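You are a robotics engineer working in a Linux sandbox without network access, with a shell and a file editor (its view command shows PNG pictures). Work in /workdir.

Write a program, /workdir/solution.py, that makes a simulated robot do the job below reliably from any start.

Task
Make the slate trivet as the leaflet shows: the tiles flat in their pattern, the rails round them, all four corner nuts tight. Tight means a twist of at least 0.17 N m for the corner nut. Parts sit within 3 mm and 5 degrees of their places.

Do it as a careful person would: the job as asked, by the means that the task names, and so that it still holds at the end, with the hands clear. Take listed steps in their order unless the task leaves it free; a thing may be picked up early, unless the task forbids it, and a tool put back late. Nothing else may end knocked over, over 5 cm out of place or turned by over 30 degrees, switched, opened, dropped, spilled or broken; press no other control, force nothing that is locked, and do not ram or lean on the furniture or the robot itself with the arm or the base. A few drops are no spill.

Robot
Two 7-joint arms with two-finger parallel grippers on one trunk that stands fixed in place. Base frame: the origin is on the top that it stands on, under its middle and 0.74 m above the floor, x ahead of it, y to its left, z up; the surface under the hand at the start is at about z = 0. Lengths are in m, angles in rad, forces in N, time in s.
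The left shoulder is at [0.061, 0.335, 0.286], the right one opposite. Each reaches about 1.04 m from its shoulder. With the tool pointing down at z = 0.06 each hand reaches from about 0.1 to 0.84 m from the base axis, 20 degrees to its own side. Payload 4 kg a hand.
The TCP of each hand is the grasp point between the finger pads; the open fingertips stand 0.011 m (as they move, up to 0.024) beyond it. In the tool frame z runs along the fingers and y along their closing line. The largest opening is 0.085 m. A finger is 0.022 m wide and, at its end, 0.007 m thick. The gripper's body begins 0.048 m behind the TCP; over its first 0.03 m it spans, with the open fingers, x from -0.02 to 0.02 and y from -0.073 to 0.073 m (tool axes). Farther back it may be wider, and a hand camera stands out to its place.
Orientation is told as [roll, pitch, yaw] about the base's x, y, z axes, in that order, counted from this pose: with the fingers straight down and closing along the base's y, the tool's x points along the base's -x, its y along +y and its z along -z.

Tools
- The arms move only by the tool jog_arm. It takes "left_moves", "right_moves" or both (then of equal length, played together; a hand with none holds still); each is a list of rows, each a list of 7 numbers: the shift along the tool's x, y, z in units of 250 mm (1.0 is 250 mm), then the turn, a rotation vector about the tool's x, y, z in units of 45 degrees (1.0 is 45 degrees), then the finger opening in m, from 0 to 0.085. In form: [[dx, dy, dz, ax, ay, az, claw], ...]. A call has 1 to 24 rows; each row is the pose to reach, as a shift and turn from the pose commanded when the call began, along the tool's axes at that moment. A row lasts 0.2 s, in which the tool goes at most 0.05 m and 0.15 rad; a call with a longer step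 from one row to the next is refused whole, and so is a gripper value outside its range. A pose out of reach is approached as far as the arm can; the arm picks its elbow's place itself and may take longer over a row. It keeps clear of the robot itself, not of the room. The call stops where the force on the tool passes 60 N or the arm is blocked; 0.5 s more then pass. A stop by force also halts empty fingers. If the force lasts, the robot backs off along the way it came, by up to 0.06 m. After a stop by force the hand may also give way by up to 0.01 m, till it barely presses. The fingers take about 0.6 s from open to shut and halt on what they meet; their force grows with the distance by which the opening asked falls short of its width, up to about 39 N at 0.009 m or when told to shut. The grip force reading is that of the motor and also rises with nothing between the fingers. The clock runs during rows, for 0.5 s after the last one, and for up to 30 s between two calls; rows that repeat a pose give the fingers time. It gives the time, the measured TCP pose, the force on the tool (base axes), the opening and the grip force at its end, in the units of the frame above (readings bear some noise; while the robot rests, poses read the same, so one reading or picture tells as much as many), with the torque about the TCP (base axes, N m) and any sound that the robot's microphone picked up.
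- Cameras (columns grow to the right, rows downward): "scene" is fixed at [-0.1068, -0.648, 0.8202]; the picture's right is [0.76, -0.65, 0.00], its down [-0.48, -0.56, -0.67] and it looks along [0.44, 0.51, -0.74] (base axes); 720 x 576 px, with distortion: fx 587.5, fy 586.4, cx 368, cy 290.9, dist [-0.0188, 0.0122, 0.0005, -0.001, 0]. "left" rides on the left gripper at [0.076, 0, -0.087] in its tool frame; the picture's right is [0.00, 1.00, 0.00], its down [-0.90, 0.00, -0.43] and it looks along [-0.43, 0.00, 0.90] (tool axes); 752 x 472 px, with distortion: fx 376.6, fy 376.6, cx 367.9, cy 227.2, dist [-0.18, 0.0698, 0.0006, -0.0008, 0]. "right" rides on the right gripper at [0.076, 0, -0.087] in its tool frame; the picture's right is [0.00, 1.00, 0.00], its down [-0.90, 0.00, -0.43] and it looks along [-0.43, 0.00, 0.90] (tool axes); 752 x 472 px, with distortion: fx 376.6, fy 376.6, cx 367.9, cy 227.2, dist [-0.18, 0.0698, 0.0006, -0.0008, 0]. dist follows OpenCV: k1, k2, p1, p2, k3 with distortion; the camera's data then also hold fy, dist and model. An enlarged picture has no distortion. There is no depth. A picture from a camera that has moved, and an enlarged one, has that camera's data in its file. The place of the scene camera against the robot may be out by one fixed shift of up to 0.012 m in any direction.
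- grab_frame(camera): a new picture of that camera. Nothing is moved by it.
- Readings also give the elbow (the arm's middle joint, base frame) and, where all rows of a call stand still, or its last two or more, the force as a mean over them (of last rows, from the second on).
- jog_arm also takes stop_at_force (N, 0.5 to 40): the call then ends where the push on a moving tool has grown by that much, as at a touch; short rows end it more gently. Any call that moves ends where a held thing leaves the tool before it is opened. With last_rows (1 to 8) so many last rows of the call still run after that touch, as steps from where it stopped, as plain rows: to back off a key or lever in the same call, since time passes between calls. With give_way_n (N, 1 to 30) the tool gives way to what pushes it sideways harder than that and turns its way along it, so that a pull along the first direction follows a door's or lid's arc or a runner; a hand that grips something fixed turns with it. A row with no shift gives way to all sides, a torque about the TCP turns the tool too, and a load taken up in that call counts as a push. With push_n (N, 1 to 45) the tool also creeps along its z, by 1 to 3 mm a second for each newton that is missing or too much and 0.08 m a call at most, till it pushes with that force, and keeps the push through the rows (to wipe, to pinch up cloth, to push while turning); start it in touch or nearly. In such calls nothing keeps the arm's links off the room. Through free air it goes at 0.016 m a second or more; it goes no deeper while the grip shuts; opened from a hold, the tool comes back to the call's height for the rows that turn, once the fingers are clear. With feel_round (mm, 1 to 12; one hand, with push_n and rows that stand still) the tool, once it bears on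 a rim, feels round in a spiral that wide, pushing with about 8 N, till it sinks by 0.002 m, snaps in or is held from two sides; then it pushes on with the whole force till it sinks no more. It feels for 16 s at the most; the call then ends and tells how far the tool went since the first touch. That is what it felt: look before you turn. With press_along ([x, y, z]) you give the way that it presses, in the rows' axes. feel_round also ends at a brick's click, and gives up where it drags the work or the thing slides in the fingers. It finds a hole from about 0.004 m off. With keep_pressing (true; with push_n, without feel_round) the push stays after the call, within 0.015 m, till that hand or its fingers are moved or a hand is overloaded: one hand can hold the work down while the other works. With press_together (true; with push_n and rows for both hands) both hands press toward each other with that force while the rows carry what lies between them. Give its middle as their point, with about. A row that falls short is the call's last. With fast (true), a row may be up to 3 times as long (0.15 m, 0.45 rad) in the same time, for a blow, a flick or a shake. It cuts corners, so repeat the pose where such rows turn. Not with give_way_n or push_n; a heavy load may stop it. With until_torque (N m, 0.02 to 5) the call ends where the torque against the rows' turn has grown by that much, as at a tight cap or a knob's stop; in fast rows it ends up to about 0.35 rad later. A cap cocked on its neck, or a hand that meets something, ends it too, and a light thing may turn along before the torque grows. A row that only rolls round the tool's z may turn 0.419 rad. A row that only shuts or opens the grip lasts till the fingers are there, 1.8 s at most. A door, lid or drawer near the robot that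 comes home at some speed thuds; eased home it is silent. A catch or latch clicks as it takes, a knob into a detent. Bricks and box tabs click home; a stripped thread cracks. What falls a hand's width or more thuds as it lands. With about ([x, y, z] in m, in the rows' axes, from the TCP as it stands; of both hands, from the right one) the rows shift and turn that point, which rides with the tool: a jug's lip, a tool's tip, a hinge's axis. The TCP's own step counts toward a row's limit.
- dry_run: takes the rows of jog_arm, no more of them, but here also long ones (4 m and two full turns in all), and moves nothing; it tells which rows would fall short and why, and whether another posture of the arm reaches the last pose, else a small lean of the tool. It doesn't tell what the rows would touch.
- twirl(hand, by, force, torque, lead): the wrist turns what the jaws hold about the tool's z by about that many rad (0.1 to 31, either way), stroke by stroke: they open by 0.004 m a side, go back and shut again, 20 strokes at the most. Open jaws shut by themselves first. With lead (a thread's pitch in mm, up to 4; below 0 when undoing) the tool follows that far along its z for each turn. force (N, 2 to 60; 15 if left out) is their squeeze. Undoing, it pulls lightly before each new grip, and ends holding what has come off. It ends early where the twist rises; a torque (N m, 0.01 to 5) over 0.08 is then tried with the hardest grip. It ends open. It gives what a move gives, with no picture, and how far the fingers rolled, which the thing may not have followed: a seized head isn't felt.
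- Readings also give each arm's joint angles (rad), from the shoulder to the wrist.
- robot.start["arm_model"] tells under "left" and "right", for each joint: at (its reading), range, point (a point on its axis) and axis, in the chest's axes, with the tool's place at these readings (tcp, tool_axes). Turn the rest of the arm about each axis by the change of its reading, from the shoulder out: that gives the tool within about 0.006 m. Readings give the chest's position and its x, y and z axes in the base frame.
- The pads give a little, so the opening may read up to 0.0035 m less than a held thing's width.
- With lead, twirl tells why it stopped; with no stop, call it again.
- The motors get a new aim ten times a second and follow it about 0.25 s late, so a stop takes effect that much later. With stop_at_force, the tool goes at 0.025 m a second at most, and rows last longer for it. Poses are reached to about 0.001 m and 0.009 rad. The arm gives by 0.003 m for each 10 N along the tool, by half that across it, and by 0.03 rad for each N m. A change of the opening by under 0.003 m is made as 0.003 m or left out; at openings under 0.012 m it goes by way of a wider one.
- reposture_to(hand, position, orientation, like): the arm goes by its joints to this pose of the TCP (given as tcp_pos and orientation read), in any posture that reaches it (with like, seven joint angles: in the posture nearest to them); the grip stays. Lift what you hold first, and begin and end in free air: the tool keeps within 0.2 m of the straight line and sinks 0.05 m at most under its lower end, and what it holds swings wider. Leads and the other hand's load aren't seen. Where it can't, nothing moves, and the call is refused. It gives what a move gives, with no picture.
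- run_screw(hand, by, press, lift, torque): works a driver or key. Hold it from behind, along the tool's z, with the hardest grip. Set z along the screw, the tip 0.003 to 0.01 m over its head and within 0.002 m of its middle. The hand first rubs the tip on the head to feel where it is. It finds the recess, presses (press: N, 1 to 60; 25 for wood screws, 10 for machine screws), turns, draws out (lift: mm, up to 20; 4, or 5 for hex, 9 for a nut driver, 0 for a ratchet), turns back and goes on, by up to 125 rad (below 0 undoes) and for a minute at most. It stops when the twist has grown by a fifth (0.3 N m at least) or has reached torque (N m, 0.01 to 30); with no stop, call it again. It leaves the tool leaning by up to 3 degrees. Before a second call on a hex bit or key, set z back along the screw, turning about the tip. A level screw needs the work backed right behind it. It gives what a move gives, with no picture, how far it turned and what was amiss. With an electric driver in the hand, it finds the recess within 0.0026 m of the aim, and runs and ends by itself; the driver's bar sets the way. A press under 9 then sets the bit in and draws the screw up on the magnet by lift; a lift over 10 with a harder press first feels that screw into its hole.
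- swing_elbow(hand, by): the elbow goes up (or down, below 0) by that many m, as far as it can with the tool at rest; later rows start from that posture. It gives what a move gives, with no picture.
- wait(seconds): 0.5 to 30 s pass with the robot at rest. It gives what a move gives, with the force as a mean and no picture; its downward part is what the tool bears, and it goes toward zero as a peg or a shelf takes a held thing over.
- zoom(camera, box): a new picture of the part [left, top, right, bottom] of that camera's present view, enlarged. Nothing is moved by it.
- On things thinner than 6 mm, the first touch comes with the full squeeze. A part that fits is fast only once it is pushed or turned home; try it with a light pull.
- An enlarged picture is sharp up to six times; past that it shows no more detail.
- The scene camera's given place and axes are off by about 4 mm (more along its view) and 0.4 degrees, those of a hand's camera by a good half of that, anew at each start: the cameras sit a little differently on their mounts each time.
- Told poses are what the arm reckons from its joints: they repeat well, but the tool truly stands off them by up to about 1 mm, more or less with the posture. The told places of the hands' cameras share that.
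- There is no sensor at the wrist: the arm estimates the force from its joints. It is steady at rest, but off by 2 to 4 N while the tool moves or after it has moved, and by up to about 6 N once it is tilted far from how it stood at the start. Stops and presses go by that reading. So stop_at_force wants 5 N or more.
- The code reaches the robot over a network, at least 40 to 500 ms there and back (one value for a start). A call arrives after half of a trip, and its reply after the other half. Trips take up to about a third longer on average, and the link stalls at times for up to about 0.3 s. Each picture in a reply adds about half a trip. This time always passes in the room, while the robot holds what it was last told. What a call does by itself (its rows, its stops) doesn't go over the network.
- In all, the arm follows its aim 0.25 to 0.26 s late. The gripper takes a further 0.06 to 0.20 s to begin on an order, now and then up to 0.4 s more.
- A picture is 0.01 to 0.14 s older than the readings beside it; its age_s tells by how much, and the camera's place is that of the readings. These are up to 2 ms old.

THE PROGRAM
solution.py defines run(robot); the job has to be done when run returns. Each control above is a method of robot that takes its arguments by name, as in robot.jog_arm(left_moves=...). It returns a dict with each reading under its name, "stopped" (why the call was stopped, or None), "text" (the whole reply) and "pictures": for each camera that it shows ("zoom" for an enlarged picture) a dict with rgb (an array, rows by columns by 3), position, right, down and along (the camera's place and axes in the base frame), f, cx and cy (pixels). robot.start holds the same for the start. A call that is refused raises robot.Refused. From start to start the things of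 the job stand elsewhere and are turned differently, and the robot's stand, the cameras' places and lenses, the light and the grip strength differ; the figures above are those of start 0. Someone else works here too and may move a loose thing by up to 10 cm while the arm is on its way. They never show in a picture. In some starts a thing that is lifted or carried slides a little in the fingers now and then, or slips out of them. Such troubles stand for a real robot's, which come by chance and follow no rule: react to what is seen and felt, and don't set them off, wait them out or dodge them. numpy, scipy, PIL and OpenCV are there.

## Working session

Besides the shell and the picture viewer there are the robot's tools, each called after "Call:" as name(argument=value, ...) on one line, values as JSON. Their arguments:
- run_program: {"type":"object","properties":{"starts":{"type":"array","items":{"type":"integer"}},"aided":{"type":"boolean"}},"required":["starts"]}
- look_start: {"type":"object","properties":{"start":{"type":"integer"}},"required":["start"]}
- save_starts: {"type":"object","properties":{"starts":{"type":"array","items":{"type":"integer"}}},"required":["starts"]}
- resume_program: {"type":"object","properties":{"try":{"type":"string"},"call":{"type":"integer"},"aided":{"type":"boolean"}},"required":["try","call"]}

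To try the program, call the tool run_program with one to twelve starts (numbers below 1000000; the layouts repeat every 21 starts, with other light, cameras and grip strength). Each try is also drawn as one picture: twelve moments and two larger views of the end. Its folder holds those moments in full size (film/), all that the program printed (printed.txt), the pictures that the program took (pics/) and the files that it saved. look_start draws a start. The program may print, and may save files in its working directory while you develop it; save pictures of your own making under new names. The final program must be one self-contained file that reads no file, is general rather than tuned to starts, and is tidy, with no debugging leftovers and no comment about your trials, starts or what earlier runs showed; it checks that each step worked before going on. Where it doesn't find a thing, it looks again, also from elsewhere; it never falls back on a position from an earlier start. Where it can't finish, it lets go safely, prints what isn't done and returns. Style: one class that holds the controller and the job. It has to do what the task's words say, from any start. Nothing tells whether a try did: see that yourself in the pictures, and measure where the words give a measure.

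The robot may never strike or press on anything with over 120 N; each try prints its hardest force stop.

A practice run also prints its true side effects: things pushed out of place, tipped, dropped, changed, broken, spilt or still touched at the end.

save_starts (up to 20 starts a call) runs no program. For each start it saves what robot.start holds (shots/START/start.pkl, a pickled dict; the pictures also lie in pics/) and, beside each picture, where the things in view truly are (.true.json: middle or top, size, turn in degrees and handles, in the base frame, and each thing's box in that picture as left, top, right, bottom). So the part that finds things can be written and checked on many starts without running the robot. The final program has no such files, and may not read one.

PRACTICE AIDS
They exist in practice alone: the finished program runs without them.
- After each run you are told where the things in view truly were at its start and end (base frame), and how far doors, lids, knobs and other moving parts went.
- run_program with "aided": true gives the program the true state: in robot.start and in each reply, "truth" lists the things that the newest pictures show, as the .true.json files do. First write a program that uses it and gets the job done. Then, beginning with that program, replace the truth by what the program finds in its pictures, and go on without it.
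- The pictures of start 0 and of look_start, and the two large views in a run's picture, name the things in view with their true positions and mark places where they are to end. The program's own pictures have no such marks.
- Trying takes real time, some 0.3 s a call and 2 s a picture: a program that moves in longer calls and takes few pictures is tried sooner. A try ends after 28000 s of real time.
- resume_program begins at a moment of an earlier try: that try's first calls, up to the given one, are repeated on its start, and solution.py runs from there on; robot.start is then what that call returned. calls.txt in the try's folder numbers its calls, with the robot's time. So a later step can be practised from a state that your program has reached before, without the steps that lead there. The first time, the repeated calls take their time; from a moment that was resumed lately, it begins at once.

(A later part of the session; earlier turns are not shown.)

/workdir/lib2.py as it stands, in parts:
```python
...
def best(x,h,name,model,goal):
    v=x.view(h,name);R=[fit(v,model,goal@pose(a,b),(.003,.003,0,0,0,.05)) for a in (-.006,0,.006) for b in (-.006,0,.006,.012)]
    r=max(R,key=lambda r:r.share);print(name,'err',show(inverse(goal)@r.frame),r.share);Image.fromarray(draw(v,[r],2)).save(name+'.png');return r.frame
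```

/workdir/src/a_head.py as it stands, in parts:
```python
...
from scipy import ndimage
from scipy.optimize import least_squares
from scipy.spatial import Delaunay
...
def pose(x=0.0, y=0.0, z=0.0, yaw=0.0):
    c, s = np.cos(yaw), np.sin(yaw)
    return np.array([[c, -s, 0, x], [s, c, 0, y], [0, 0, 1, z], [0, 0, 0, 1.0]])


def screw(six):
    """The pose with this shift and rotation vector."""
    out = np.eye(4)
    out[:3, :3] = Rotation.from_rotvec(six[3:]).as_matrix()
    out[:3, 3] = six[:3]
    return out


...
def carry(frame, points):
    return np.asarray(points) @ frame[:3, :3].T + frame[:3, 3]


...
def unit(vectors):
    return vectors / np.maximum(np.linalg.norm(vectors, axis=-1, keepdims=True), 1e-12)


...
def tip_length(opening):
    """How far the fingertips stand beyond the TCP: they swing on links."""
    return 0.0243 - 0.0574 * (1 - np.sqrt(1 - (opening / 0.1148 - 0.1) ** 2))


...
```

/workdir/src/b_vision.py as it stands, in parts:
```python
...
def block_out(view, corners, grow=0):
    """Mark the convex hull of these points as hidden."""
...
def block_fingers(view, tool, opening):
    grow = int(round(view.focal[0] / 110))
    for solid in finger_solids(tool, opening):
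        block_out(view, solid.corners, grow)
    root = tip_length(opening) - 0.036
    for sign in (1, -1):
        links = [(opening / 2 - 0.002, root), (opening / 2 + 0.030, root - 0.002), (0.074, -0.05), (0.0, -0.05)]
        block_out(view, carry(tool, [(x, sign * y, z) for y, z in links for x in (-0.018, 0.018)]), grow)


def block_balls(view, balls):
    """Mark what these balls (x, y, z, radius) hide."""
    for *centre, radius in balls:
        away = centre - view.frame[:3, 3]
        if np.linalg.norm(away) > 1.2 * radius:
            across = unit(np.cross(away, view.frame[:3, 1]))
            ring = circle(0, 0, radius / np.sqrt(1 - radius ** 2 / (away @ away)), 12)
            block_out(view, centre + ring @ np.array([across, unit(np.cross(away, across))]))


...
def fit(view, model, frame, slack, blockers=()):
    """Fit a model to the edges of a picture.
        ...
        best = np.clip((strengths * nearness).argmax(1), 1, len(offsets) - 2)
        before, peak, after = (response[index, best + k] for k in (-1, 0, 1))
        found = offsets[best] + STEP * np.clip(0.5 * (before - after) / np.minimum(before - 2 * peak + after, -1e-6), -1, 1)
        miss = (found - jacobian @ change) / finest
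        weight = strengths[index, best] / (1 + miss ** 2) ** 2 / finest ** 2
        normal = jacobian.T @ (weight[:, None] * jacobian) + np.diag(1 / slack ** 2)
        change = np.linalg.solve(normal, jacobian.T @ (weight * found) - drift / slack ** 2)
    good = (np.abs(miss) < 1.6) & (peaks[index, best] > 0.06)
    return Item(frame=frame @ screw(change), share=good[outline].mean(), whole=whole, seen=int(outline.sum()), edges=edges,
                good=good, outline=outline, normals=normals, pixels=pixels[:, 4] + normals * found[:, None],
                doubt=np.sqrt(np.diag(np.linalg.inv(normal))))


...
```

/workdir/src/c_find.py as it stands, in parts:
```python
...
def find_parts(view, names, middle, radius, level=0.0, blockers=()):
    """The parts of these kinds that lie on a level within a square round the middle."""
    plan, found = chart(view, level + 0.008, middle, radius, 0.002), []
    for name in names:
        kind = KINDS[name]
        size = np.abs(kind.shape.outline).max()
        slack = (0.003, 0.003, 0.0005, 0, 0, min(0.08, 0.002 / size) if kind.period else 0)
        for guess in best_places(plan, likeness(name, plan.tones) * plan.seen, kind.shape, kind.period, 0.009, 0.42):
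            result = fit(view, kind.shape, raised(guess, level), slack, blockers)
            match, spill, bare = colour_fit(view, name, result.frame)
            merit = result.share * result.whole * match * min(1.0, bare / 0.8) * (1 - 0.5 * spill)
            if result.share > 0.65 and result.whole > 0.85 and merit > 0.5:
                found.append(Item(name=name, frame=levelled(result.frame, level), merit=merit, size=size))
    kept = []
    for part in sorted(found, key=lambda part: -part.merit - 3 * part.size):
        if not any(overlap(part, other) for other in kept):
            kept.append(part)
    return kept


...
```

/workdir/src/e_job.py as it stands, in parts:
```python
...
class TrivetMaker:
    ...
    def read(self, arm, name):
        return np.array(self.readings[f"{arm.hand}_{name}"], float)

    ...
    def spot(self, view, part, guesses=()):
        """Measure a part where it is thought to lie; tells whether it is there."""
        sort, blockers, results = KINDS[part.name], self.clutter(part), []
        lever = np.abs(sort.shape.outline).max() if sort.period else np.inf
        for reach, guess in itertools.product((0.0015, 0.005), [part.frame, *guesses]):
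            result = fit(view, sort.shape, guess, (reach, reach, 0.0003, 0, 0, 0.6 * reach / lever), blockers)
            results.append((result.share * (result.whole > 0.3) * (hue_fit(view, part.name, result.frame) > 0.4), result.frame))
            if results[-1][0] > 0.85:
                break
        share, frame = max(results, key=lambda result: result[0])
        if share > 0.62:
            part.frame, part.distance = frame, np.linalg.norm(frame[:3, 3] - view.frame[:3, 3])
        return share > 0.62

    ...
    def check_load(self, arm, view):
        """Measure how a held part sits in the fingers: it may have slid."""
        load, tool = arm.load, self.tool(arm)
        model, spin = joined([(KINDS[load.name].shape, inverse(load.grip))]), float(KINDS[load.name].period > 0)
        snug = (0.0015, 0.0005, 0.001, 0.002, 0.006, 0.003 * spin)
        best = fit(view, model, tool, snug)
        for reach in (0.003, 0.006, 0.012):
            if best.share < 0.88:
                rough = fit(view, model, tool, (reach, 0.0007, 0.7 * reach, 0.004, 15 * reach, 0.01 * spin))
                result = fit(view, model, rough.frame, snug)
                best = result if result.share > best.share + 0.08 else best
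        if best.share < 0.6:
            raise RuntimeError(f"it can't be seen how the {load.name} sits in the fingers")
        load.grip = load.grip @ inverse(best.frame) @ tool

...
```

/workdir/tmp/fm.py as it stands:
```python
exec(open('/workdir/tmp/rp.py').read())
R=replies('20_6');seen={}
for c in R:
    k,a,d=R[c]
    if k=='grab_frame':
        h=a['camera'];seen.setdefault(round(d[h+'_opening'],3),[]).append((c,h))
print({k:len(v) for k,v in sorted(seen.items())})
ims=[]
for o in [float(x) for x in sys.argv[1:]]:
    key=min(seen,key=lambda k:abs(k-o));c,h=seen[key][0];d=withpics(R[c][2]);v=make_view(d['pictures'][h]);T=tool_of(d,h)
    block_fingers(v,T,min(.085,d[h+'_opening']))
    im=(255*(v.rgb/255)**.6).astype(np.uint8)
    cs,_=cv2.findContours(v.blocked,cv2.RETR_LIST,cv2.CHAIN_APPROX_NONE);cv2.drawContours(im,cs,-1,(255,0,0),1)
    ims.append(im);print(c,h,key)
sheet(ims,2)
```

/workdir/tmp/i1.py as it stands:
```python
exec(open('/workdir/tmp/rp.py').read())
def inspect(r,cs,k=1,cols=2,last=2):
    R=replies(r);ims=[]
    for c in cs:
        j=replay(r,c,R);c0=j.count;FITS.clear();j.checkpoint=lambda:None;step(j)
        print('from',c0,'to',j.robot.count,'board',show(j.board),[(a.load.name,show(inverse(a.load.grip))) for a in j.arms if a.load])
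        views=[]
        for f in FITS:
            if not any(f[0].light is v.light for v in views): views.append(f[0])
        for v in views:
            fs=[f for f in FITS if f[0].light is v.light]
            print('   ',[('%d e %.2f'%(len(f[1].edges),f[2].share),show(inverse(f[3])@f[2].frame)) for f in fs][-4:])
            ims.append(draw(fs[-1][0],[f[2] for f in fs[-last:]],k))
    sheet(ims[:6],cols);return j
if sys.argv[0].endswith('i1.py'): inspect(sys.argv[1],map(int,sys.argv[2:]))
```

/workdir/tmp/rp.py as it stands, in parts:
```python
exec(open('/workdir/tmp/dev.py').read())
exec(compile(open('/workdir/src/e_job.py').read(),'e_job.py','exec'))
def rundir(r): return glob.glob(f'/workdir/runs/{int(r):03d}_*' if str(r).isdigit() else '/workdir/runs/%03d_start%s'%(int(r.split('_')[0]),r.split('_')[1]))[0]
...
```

View /workdir/tmp/a.png

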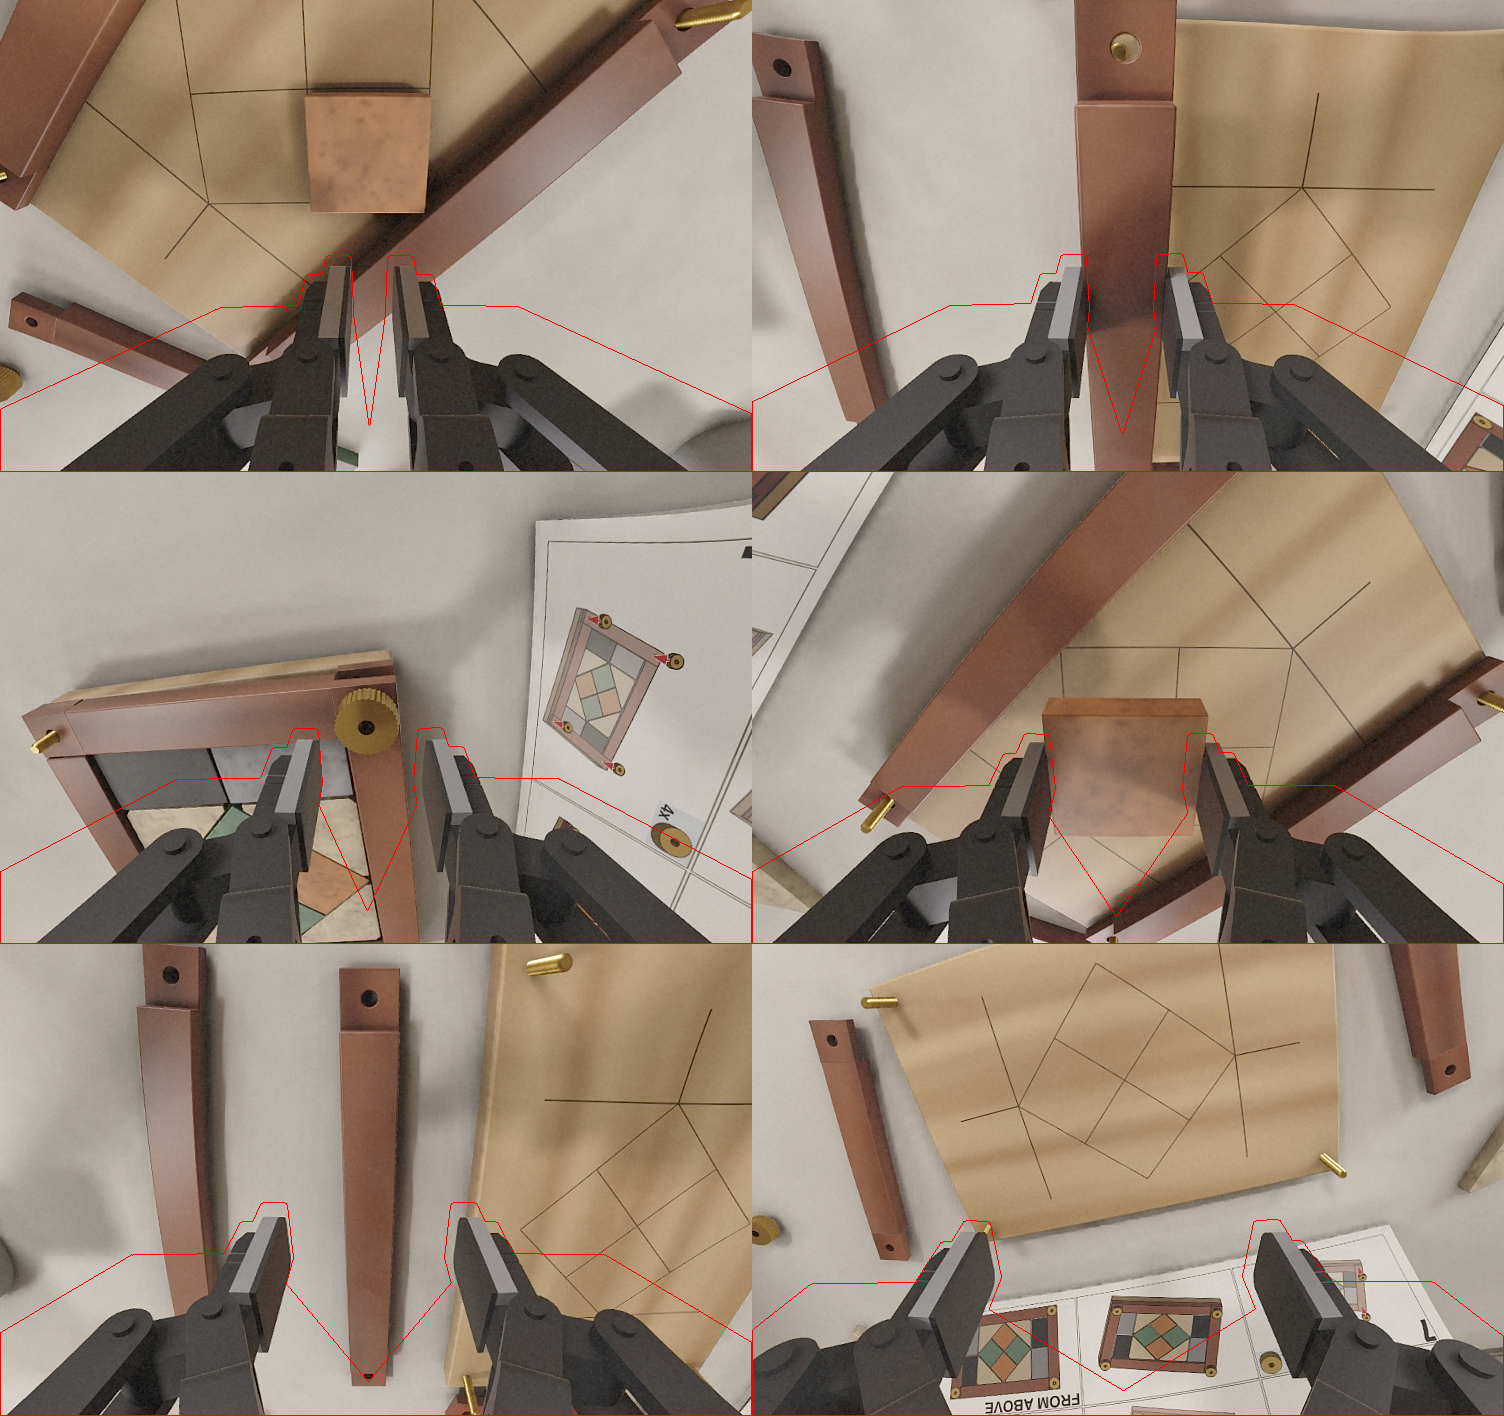

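```bash
cd /workdir; python - <<'E'
import re
s=open('src/b_vision.py').read()
a=s.index('    root = tip_length(opening) - 0.036');b=s.index('def block_balls')
s=s[:a]+'''    side, tip = opening / 2, tip_length(opening)
    inner = [(0.014, side + 0.002, tip - 0.04), (0.014, side + 0.014, tip - 0.04), (0.019, 0.006, -0.075), (0.019, 0.025, -0.075)]
    outer = [(0.014, side + 0.01, tip - 0.047), (0.014, side + 0.031, tip - 0.046), (0.014, 0.025, -0.075), (0.014, 0.066, -0.075)]
    for link, sign in itertools.product((inner, outer), (1, -1)):
        block_out(view, carry(tool, [(face * x, sign * y, z) for x, y, z in link for face in (1, -1)]), grow)


'''+s[b:]
open('src/b_vision.py','w').write(s)
E
sed -i 's/v=make_view(d\[.pictures.\]\[h\]);T=tool_of(d,h)/v=make_view(d["pictures"][h]);T=tool_of(d,h);v.frame=v.frame@J.arms[HANDS.index(h)].mount/; s/^R=replies(.20_6.);/R=replies("20_6");J=state("20_6",300);/' tmp/fm.py; python tmp/fm.py 0.014 0.026 0.035 0.049 0.06 0.085
```

```text
{0.014: 23, 0.023: 3, 0.025: 1, 0.026: 16, 0.03: 3, 0.032: 1, 0.033: 6, 0.034: 5, 0.035: 6, 0.036: 1, 0.041: 4, 0.045: 5, 0.048: 8, 0.052: 4, 0.054: 4, 0.055: 4, 0.056: 6, 0.07: 1, 0.071: 3, 0.076: 4, 0.078: 2, 0.079: 2, 0.085: 14}
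82 left 0.014
37 left 0.026
551 left 0.035
67 left 0.048
32 left 0.056
2 left 0.085
```

View /workdir/tmp/a.png

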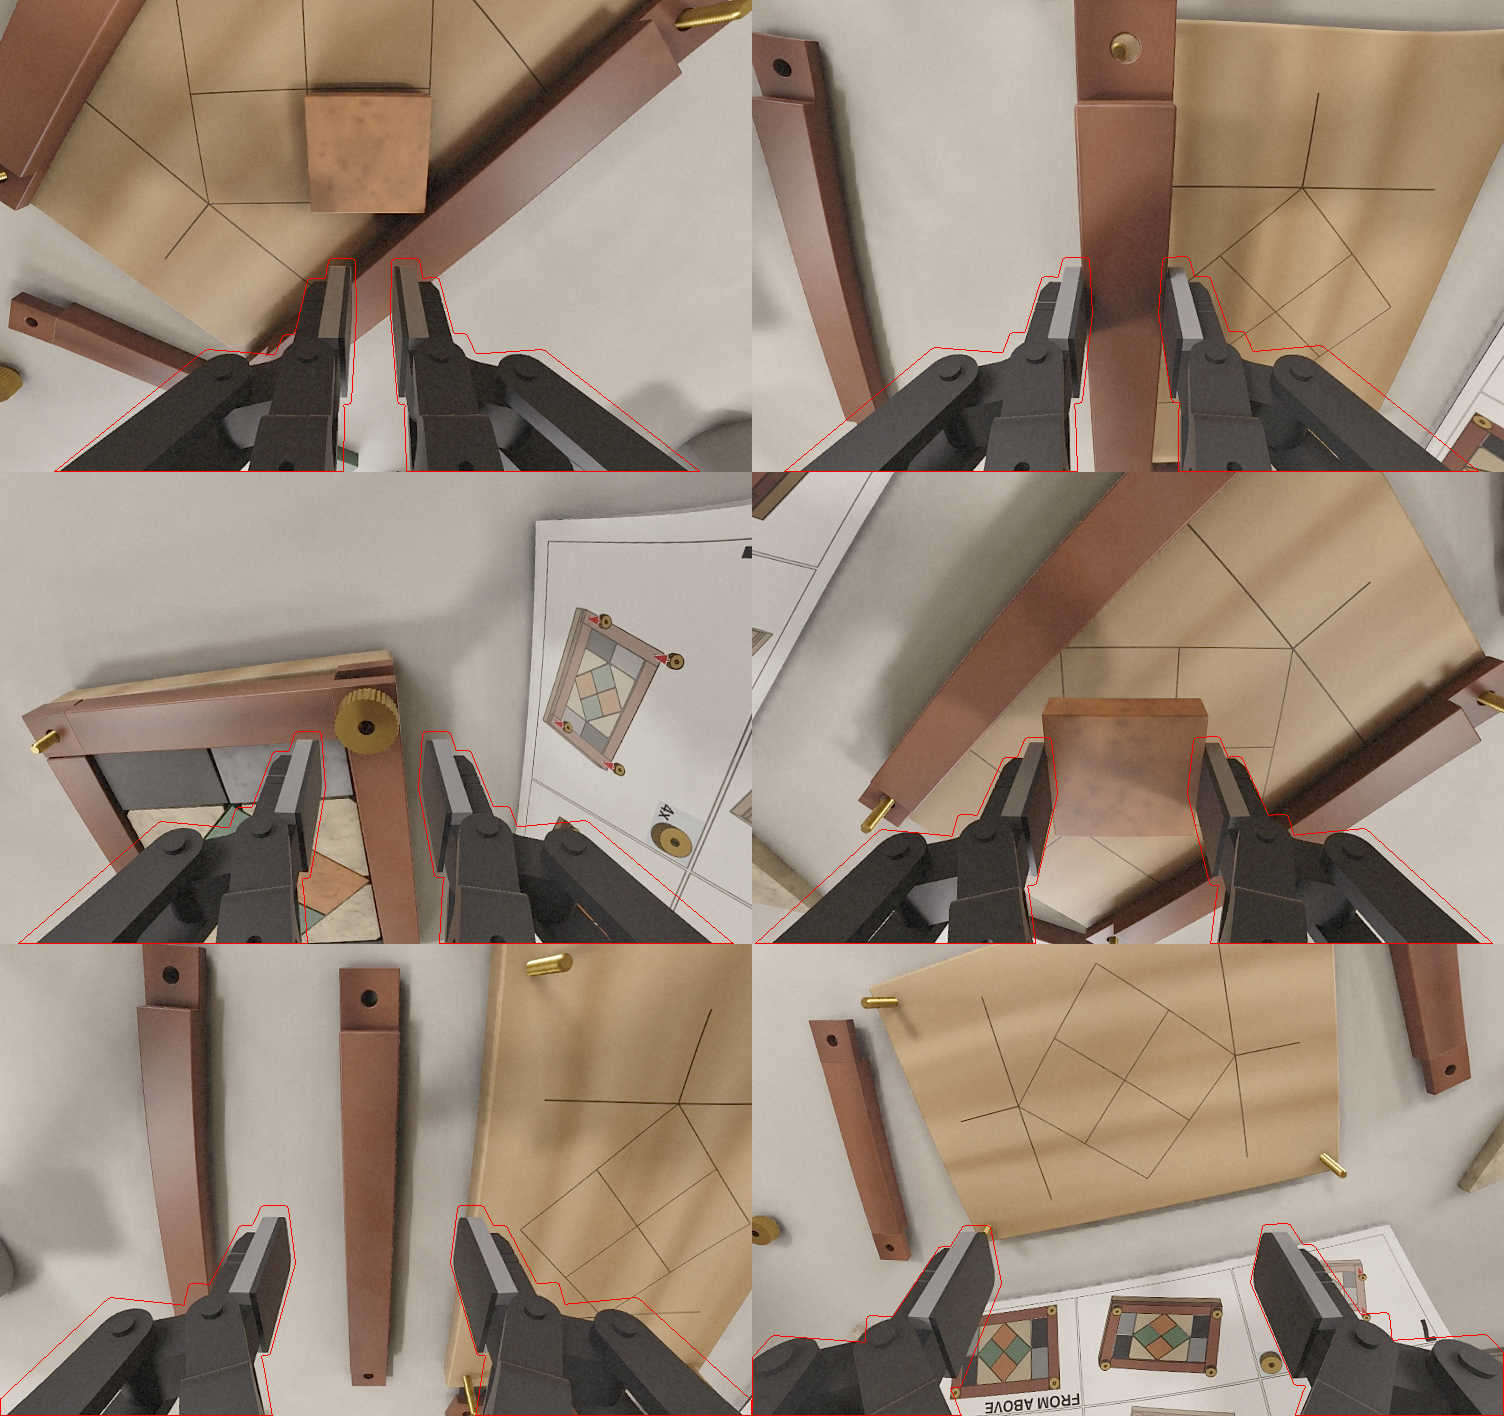

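```bash
cd /workdir; cut -c1-200 runs/020_start3/printed.txt; cut -c1-200 runs/020_start6/printed.txt
```

```text
  113.6 s  [48] the long rail stopped 26 mm above its place
  128.7 s  [61] the long rail stopped 26 mm above its place
  136.2 s  [69] the long rail stopped 28 mm above its place
  143.4 s  [77] the long rail stopped 28 mm above its place
  171.2 s  [101] long rail laid, 0.8 mm and 0.1 degrees off
  205.2 s  [123] long rail laid, 0.5 mm and 0.1 degrees off
  242.1 s  [148] orange tile laid, 0.3 mm and 0.8 degrees off
  281.1 s  [181] orange tile laid, 0.2 mm and 0.6 degrees off
  313.0 s  [205] green tile laid, 0.4 mm and 0.0 degrees off
  358.9 s  [241] green tile laid, 1.9 mm and 0.1 degrees off
  382.4 s  [260] beige tile laid, 0.4 mm and 0.2 degrees off
  425.1 s  [296] beige tile laid, 0.6 mm and 0.1 degrees off
  460.1 s  [322] beige tile laid, 0.2 mm and 0.3 degrees off
  484.9 s  [340] beige tile laid, 0.5 mm and 0.1 degrees off
  522.4 s  [372] black tile laid, 0.6 mm and 0.4 degrees off
  564.9 s  [406] black tile laid, 1.4 mm and 0.2 degrees off
  599.3 s  [437] grey tile laid, 0.9 mm and 0.4 degrees off
  624.1 s  [456] grey tile laid, 0.6 mm and 0.3 degrees off
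  640.8 s  [470] short rail laid, 0.5 mm and 0.5 degrees off
  674.6 s  [495] short rail laid, 1.0 mm and 0.2 degrees off
  687.1 s  [506] the nut stopped 7 mm above its place
  697.4 s  [517] the nut stopped 8 mm above its place
  705.9 s  [526] nut laid, 1.3 mm and 0.0 degrees off
  757.6 s  [539] nut tight: the hardest grip turns it no further
  773.5 s  [551] nut laid, 0.4 mm and 0.0 degrees off
  831.5 s  [568] the nut isn't tight yet (4.5 mm above the rail)
  882.1 s  [582] nut tight: the hardest grip turns it no further
  900.6 s  [593] the nut stopped 6 mm above its place
  911.7 s  [603] nut laid, 0.3 mm and 0.0 degrees off
  969.5 s  [618] nut tight: the hardest grip turns it no further
 1008.1 s  [646] nut laid, 0.7 mm and 0.0 degrees off
 1059.3 s  [659] nut tight: the hardest grip turns it no further
 1061.8 s  [661] the trivet is finished
   98.0 s  [45] long rail laid, 0.3 mm and 0.2 degrees off
  115.4 s  [60] long rail laid, 0.6 mm and 0.3 degrees off
  149.2 s  [87] orange tile laid, 0.3 mm and 1.2 degrees off
  180.5 s  [115] orange tile laid, 0.2 mm and 0.2 degrees off
  206.1 s  [135] green tile laid, 0.1 mm and 0.3 degrees off
  235.3 s  [161] green tile laid, 0.3 mm and 0.6 degrees off
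  263.1 s  [182] beige tile laid, 0.1 mm and 0.1 degrees off
  295.2 s  [204] beige tile laid, 0.6 mm and 0.1 degrees off
  323.1 s  [225] beige tile laid, 0.4 mm and 0.5 degrees off
  344.9 s  [238] the beige tile stopped 6 mm above its place
  359.9 s  [254] beige tile laid, 0.4 mm and 0.5 degrees off
  401.4 s  [289] black tile laid, 0.9 mm and 0.9 degrees off
  447.6 s  [328] black tile laid, 1.6 mm and 1.7 degrees off
  482.0 s  [357] grey tile laid, 0.4 mm and 0.3 degrees off
  519.7 s  [391] grey tile laid, 0.8 mm and 2.2 degrees off
  531.6 s  [402] the short rail stopped 7 mm above its place
  544.5 s  [414] the short rail stopped 7 mm above its place
  555.8 s  [426] the short rail stopped 7 mm above its place
  565.4 s  [436] the short rail stopped 7 mm above its place
  593.7 s  [462] short rail laid, 0.6 mm and 0.2 degrees off
  606.0 s  [472] the short rail stopped 6 mm above its place
  613.4 s  [480] the short rail stopped 6 mm above its place
  619.9 s  [487] the short rail stopped 4 mm above its place
  626.4 s  [494] the short rail stopped 7 mm above its place
  647.9 s  [514] the short rail stopped 4 mm above its place
  659.2 s  [526] the short rail stopped 7 mm above its place
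  667.2 s  [535] short rail laid, 0.4 mm and 0.5 degrees off
  682.5 s  [549] nut laid, 2.0 mm and 0.0 degrees off
  731.9 s  [562] nut tight: the hardest grip turns it no further
  751.9 s  [576] nut laid, 0.5 mm and 0.0 degrees off
  788.7 s  [588] the nut isn't tight yet (5.4 mm above the rail)
  830.6 s  [602] the nut isn't tight yet (3.8 mm above the rail)
  870.7 s  [615] nut tight: the hardest grip turns it no further
  893.5 s  [632] nut laid, 0.5 mm and 0.0 degrees off
  955.2 s  [648] nut tight: the hardest grip turns it no further
  983.9 s  [667] nut laid, 1.0 mm and 0.0 degrees off
 1041.2 s  [681] nut tight: the hardest grip turns it no further
 1048.8 s  [685] the trivet is finished
```

```bash
cd /workdir; python - <<'E'
s=open('src/b_vision.py').read()
s=s.replace('''    return Item(frame=frame @ screw(change), share=good[outline].mean(), whole=whole, seen=int(outline.sum()), edges=edges,
                good=good, outline=outline, normals=normals, pixels=pixels[:, 4] + normals * found[:, None],
                doubt=np.sqrt(np.diag(np.linalg.inv(normal))))
''','''    # A long part matches along its sides wherever it slides, so the least supported direction caps the share.
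    across = unit(jacobian[:, :2])
    weakest = eigvalsh(*(across[pieces].T @ across[pieces] + 1.5 * np.eye(2) for pieces in (good & outline, outline)))[0]
    return Item(frame=frame @ screw(change), share=min(good[outline].mean(), weakest + 0.3), whole=whole, edges=edges,
                seen=int(outline.sum()), good=good, outline=outline, normals=normals, weakest=weakest,
                pixels=pixels[:, 4] + normals * found[:, None], doubt=np.sqrt(np.diag(np.linalg.inv(normal))))
''')
open('src/b_vision.py','w').write(s)
s=open('src/a_head.py').read()
s=s.replace('from scipy.optimize','from scipy.linalg import eigvalsh\nfrom scipy.optimize')
open('src/a_head.py','w').write(s)
s=open('src/c_find.py').read()
s=s.replace("slack = (0.003, 0.003, 0.0005, 0, 0,","slack = (max(0.003, 0.08 * size), 0.003, 0.0005, 0, 0,")
open('src/c_find.py','w').write(s)
E
python tmp/rp.py 20_3 28 50 | cut -c1-200; ls runs/020_start3/state | sort -n | head -12; python tmp/i1.py 20_3 33 42
```

```text
28 75.1 jog_ l 23  [221.5 -207.2 279.1 | 0.00 0.29 -121.58] op 0.0852 gf 0 F [-0.5 -0.3 -0.7] Tz -0.16  
29 75.1 grab l 0  [221.5 -207.2 279.1 | 0.00 0.29 -121.58] op 0.0852 gf 0 F [-0.5 -0.3 -0.7] Tz -0.16  ['038_left.png']
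30 80.6 jog_ l 12  [301.2 152.0 279.9 | 0.11 -0.11 -147.59] op 0.0852 gf 0 F [-0.6  0.2  1.7] Tz 0.05  
31 80.6 grab l 0  [301.2 152.0 279.9 | 0.11 -0.11 -147.59] op 0.0852 gf 0 F [-0.6  0.2  1.7] Tz 0.05  ['041_left.png']
32 86.9 jog_ l 14  [404.2 586.8 279.5 | -0.11 -0.11 -74.60] op 0.0852 gf 0 F [-2.1  0.7  1.9] Tz 0.06  
33 86.9 grab l 0  [404.2 586.8 279.5 | -0.11 -0.11 -74.60] op 0.0852 gf 0 F [-2.1  0.7  1.9] Tz 0.06  ['044_left.png']
34 91.8 repo r 0  [426.7 -436.8 380.3 | -0.29 0.00 34.72] op 0.0852 gf 0 F [ 0.  -0.1 -0.8] Tz 0.03  
35 94.1 jog_ r 8  [467.5 -465.0 279.9 | 0.11 0.17 92.82] op 0.0852 gf 0 F [ 0.4 -0.9  0.1] Tz 0.04  
36 94.1 grab r 0  [467.5 -465.0 279.9 | 0.11 0.17 92.82] op 0.0852 gf 0 F [ 0.4 -0.9  0.1] Tz 0.04  ['048_right.png']
37 101.6 jog_ r 23  [266.2 -24.8 100.0 | 0.11 -0.17 -96.77] op 0.0564 gf 0 F [ 0.3 -2.7 -1.4] Tz -0.01  
38 101.6 grab r 0  [266.2 -24.8 100.0 | 0.11 -0.17 -96.77] op 0.0564 gf 0 F [ 0.3 -2.7 -1.4] Tz -0.01  ['051_right.png']
39 103.3 jog_ r 1  [267.4 -8.5 98.4 | 0.00 -0.23 -96.89] op 0.0559 gf 0 F [ 2.3 -1.2  1.2] Tz 0.03  
40 103.3 grab r 0  [267.4 -8.5 98.4 | 0.00 -0.23 -96.89] op 0.0559 gf 0 F [ 2.3 -1.2  1.2] Tz 0.03  ['053_right.png']
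41 105.2 jog_ r 2  [267.2 -9.1 50.1 | -0.17 0.00 -96.89] op 0.0420 gf 0 F [ 0.3 -0.1  1.2] Tz 0.15  
42 106.8 jog_ r 5 {'stop_at_force': 8} [267.3 -9.1 29.0 | -0.17 0.11 -96.89] op 0.0420 gf 0 F [-0.5 -1.   1.4] Tz 0.05  
43 108.1 jog_ r 1  [267.3 -9.3 28.8 | -0.17 0.11 -96.89] op 0.0260 gf 29 F [-0.5  0.   1.1] Tz 0.04  
44 110.1 jog_ r 6  [354.8 74.1 93.8 | 0.00 -0.06 -90.41] op 0.0260 gf 29 F [ 1.8 -1.3 -1.9] Tz 0.09  
45 110.1 grab r 0  [354.8 74.1 93.8 | 0.00 -0.06 -90.41] op 0.0260 gf 29 F [ 1.8 -1.3 -1.9] Tz 0.09  ['059_right.png']
46 111.3 jog_ r 1  [355.5 77.5 84.3 | -0.11 -0.92 -90.53] op 0.0260 gf 28 F [ 0.4 -0.6  0.6] Tz -0.02  
47 112.7 jog_ r 7 {'stop_at_force': 8} [355.5 77.7 77.9 | -0.11 -0.92 -90.53] op 0.0260 gf 29 F [ 0.  -2.8  1. ] Tz 0.13 stopped in row 4 (right hand): the force on the tool changed by as much as was 
48 113.6 jog_ r 1  [354.8 77.1 83.9 | -0.11 -0.92 -90.53] op 0.0260 gf 29 F [1.  0.6 0.8] Tz -0.03  
49 114.7 wait r 0 {'seconds': 0.5} [354.8 77.0 83.8 | -0.11 -0.92 -90.53] op 0.0260 gf 29 F [1.  0.7 0.6] Tz -0.03  
50 118.1 repo l 0  [538.6 445.2 223.2 | 0.11 0.00 -75.92] op 0.0852 gf 0 F [-2.3  0.4  0.1] Tz 0.07  
36.pkl
38.pkl
43.pkl
51.pkl
63.pkl
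71.pkl
79.pkl
86.pkl
91.pkl
101.pkl
111.pkl
123.pklTraceback (most recent call last):
  File "/workdir/tmp/i1.py", line 15, in <module>
    if sys.argv[0].endswith('i1.py'): inspect(sys.argv[1],map(int,sys.argv[2:]))
                                      ~~~~~~~^^^^^^^^^^^^^^^^^^^^^^^^^^^^^^^^^^^
  File "/workdir/tmp/i1.py", line 5, in inspect
    j=replay(r,c,R);c0=j.count;FITS.clear();j.checkpoint=lambda:None;step(j)
  File "<string>", line 38, in replay
  File "<string>", line 35, in state
ValueError: max() iterable argument is empty
```

```bash
cd /workdir; python tmp/i1.py 20_3 36 38 43 79 86
```

```text
mishap the right hand fell short of its aim
from 36 to 39 board [437.1 22.6 20.0 | 0.00 0.00 89.47] []
    [('60 e 0.36', '[1.1 6.5 -0.2 | -0.00 -0.00 -0.00]'), ('60 e 0.14', '[3.1 1.4 -0.0 | -0.00 0.00 -0.00]'), ('60 e 0.42', '[3.2 1.6 -0.0 | -0.00 0.00 -0.00]'), ('206 e 0.99', '[-0.0 0.0 -0.2 | -0.00 0.00 -0.01]')]
from 38 to 40 board [437.1 22.6 20.0 | 0.00 0.00 89.47] []
    [('60 e 0.24', '[5.0 2.7 -0.1 | -0.00 0.00 -0.00]'), ('60 e 0.14', '[3.5 1.9 -0.1 | -0.00 0.00 -0.00]'), ('60 e 0.31', '[3.2 -3.8 0.1 | 0.00 0.00 -0.00]'), ('60 e 0.31', '[-1.4 -3.6 0.1 | 0.00 -0.00 -0.00]')]
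mishap the right hand was stopped: stopped in row 4 (right hand): the force on the tool changed by as much as was asked; the commanded pose now lies on the row's line, as far along as the tool got
from 43 to 47 board [436.9 22.3 20.1 | 0.29 0.02 89.45] [('long rail', '[-51.5 -0.5 28.7 | -180.00 0.09 -0.15]')]
    [('206 e 0.76', '[-0.0 -0.0 -0.1 | -0.01 0.03 0.00]'), ('206 e 0.78', '[-3.8 -0.6 -0.6 | -0.01 0.16 -0.15]'), ('206 e 0.78', '[-0.0 -0.0 0.0 | -0.01 -0.01 -0.01]'), ('306 e 0.99', '[-0.3 0.2 0.1 | 0.29 0.02 -0.02]')]
from 79 to 86 board [436.7 21.9 19.8 | 0.27 -0.04 89.44] []
    [('60 e 0.50', '[-4.4 0.8 -0.0 | 0.00 -0.00 0.00]'), ('60 e 0.14', '[-6.1 -1.5 0.1 | -0.00 -0.00 0.00]'), ('60 e 0.39', '[-0.1 -1.5 -0.0 | 0.00 -0.00 0.00]'), ('60 e 0.38', '[0.6 4.9 -0.1 | -0.00 -0.00 -0.00]')]
    [('60 e 0.39', '[-1.4 2.7 -0.1 | 0.00 -0.00 0.00]'), ('60 e 0.25', '[2.0 0.8 -0.0 | -0.00 0.00 -0.00]'), ('60 e 0.44', '[1.5 -5.7 0.2 | 0.00 0.00 -0.00]'), ('206 e 0.97', '[-0.0 -0.3 0.1 | -0.00 -0.00 0.18]')]
from 86 to 91 board [436.7 21.9 19.8 | 0.27 -0.04 89.44] [('long rail', '[-50.2 0.0 29.3 | 180.00 0.00 -0.00]')]
    [('60 e 0.58', '[0.4 -6.3 0.3 | -0.00 0.00 -0.00]'), ('60 e 0.47', '[2.0 2.1 -0.1 | -0.00 0.00 0.00]'), ('60 e 0.38', '[2.7 -2.4 0.1 | 0.00 0.00 0.00]'), ('206 e 1.00', '[0.0 -0.0 -0.2 | -0.00 0.00 0.00]')]
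```

View /workdir/tmp/a.png

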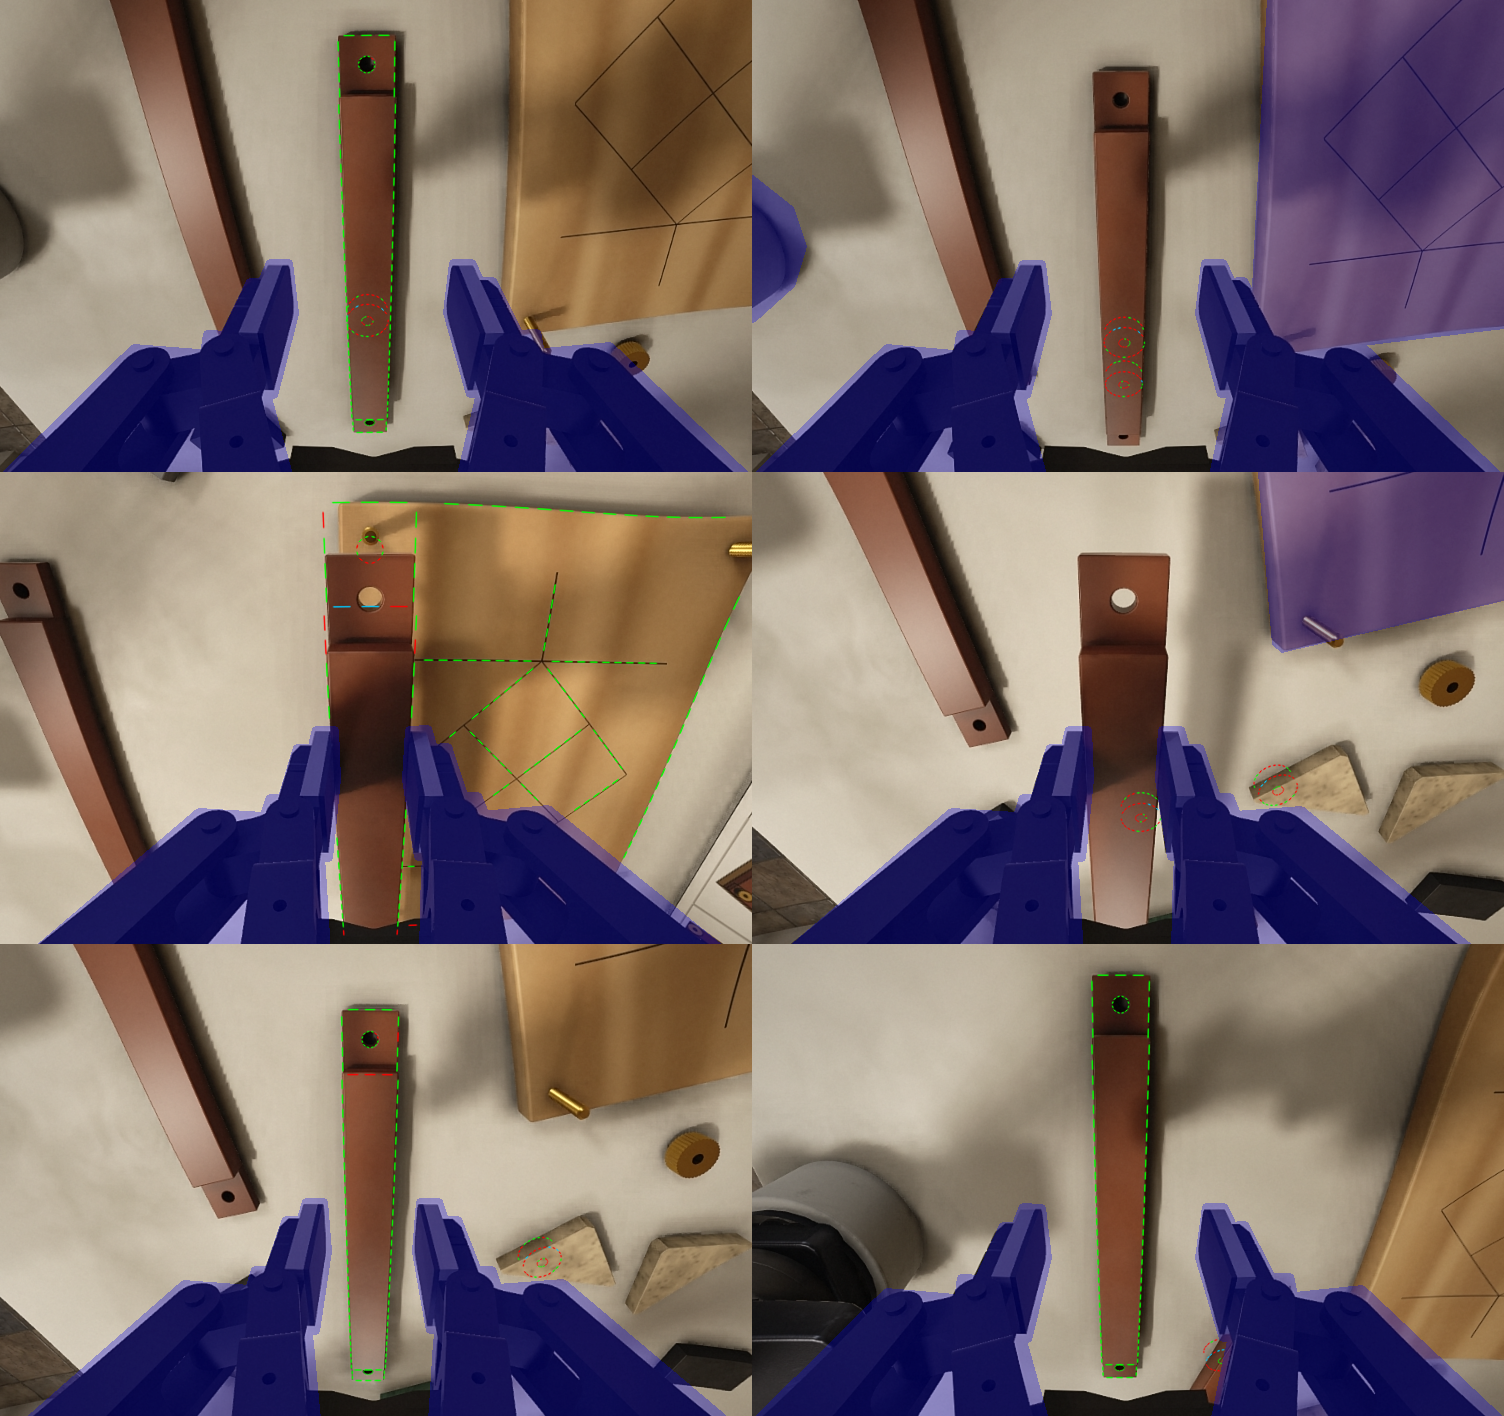

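```bash
cd /workdir; python - <<'E'
s=open('src/b_vision.py').read()
s=s.replace('''    for link, sign in itertools.product((inner, outer), (1, -1)):''','''    palm = [(0.0375, y, z) for y in (0, 0.015) for z in (-0.0612, -0.075)]
    for link, sign in itertools.product((inner, outer, palm), (1, -1)):''')
open('src/b_vision.py','w').write(s)
s=open('src/e_job.py').read()
s=s.replace('''        for reach in (0.003, 0.006, 0.012):
            if best.share < 0.88:
                rough = fit(view, model, tool, (reach, 0.0007, 0.7 * reach, 0.004, 15 * reach, 0.01 * spin))
''','''        for reach, slid in ((0.003, 0), (0.006, 0), (0.012, 0), (0.004, 0.012), (0.004, -0.012), (0.004, 0.024), (0.004, -0.024)):
            if best.share < 0.88:
                rough = fit(view, model, tool @ pose(x=slid), (reach, 0.0007, 0.7 * reach, 0.004, 15 * reach, 0.01 * spin))
''')
s=s.replace('''            result = fit(view, sort.shape, guess, (reach, reach, 0.0003, 0, 0, 0.6 * reach / lever), blockers)
''','''            along = reach * (2 if part.name.endswith("rail") else 1)
            result = fit(view, sort.shape, guess, (along, reach, 0.0003, 0, 0, 0.6 * reach / lever), blockers)
''')
open('src/e_job.py','w').write(s)
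E
python tmp/i1.py 20_3 43 51 63 71
```

```text
mishap the right hand fell short of its aim
from 43 to 46 board [436.9 22.3 20.1 | 0.29 0.02 89.46] [('long rail', '[-68.5 -0.4 28.2 | 179.99 -0.40 -0.19]')]
    [('206 e 0.63', '[0.0 -0.0 0.0 | -0.00 -0.01 0.01]'), ('206 e 1.00', '[-6.0 -0.6 -0.7 | -0.00 -0.39 -0.19]'), ('206 e 0.97', '[0.0 -0.0 0.0 | -0.01 -0.01 -0.00]'), ('306 e 1.00', '[-0.3 0.2 0.1 | 0.29 0.02 -0.01]')]
mishap the right hand fell short of its aim
from 51 to 54 board [436.7 22.2 19.9 | 0.33 0.01 89.45] [('long rail', '[-67.9 -0.7 29.9 | 179.98 1.22 0.03]')]
    [('206 e 0.63', '[0.0 0.0 0.0 | 0.00 -0.01 0.01]'), ('206 e 0.95', '[-2.2 0.1 -0.6 | -0.02 0.29 0.05]'), ('206 e 0.95', '[-0.0 -0.0 -0.0 | -0.01 0.00 0.00]'), ('306 e 1.00', '[-0.1 0.2 -0.1 | 0.33 0.01 -0.02]')]
mishap the right hand fell short of its aim
from 63 to 66 board [436.7 22.1 20.0 | 0.31 0.02 89.41] [('long rail', '[-67.9 -0.8 29.5 | 179.98 1.14 0.15]')]
    [('206 e 0.57', '[-0.0 -0.0 -0.0 | -0.00 0.01 0.00]'), ('206 e 0.95', '[-0.8 0.0 -0.5 | -0.02 0.16 0.12]'), ('206 e 0.95', '[0.0 -0.0 -0.0 | -0.00 0.00 0.00]'), ('306 e 1.00', '[-0.1 0.0 -0.0 | 0.31 0.02 -0.06]')]
mishap the right hand fell short of its aim
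from 71 to 74 board [436.7 21.9 19.8 | 0.27 -0.01 89.42] [('long rail', '[-68.2 -1.0 31.5 | 179.98 2.29 0.30]')]
    [('206 e 0.64', '[-0.0 0.0 0.1 | 0.00 -0.00 0.00]'), ('206 e 1.00', '[-0.5 -0.1 2.1 | -0.02 0.11 -0.15]'), ('206 e 1.00', '[-0.0 -0.0 0.1 | -0.00 0.02 0.00]'), ('306 e 1.00', '[-0.2 -0.1 -0.2 | 0.27 -0.01 -0.00]')]
```

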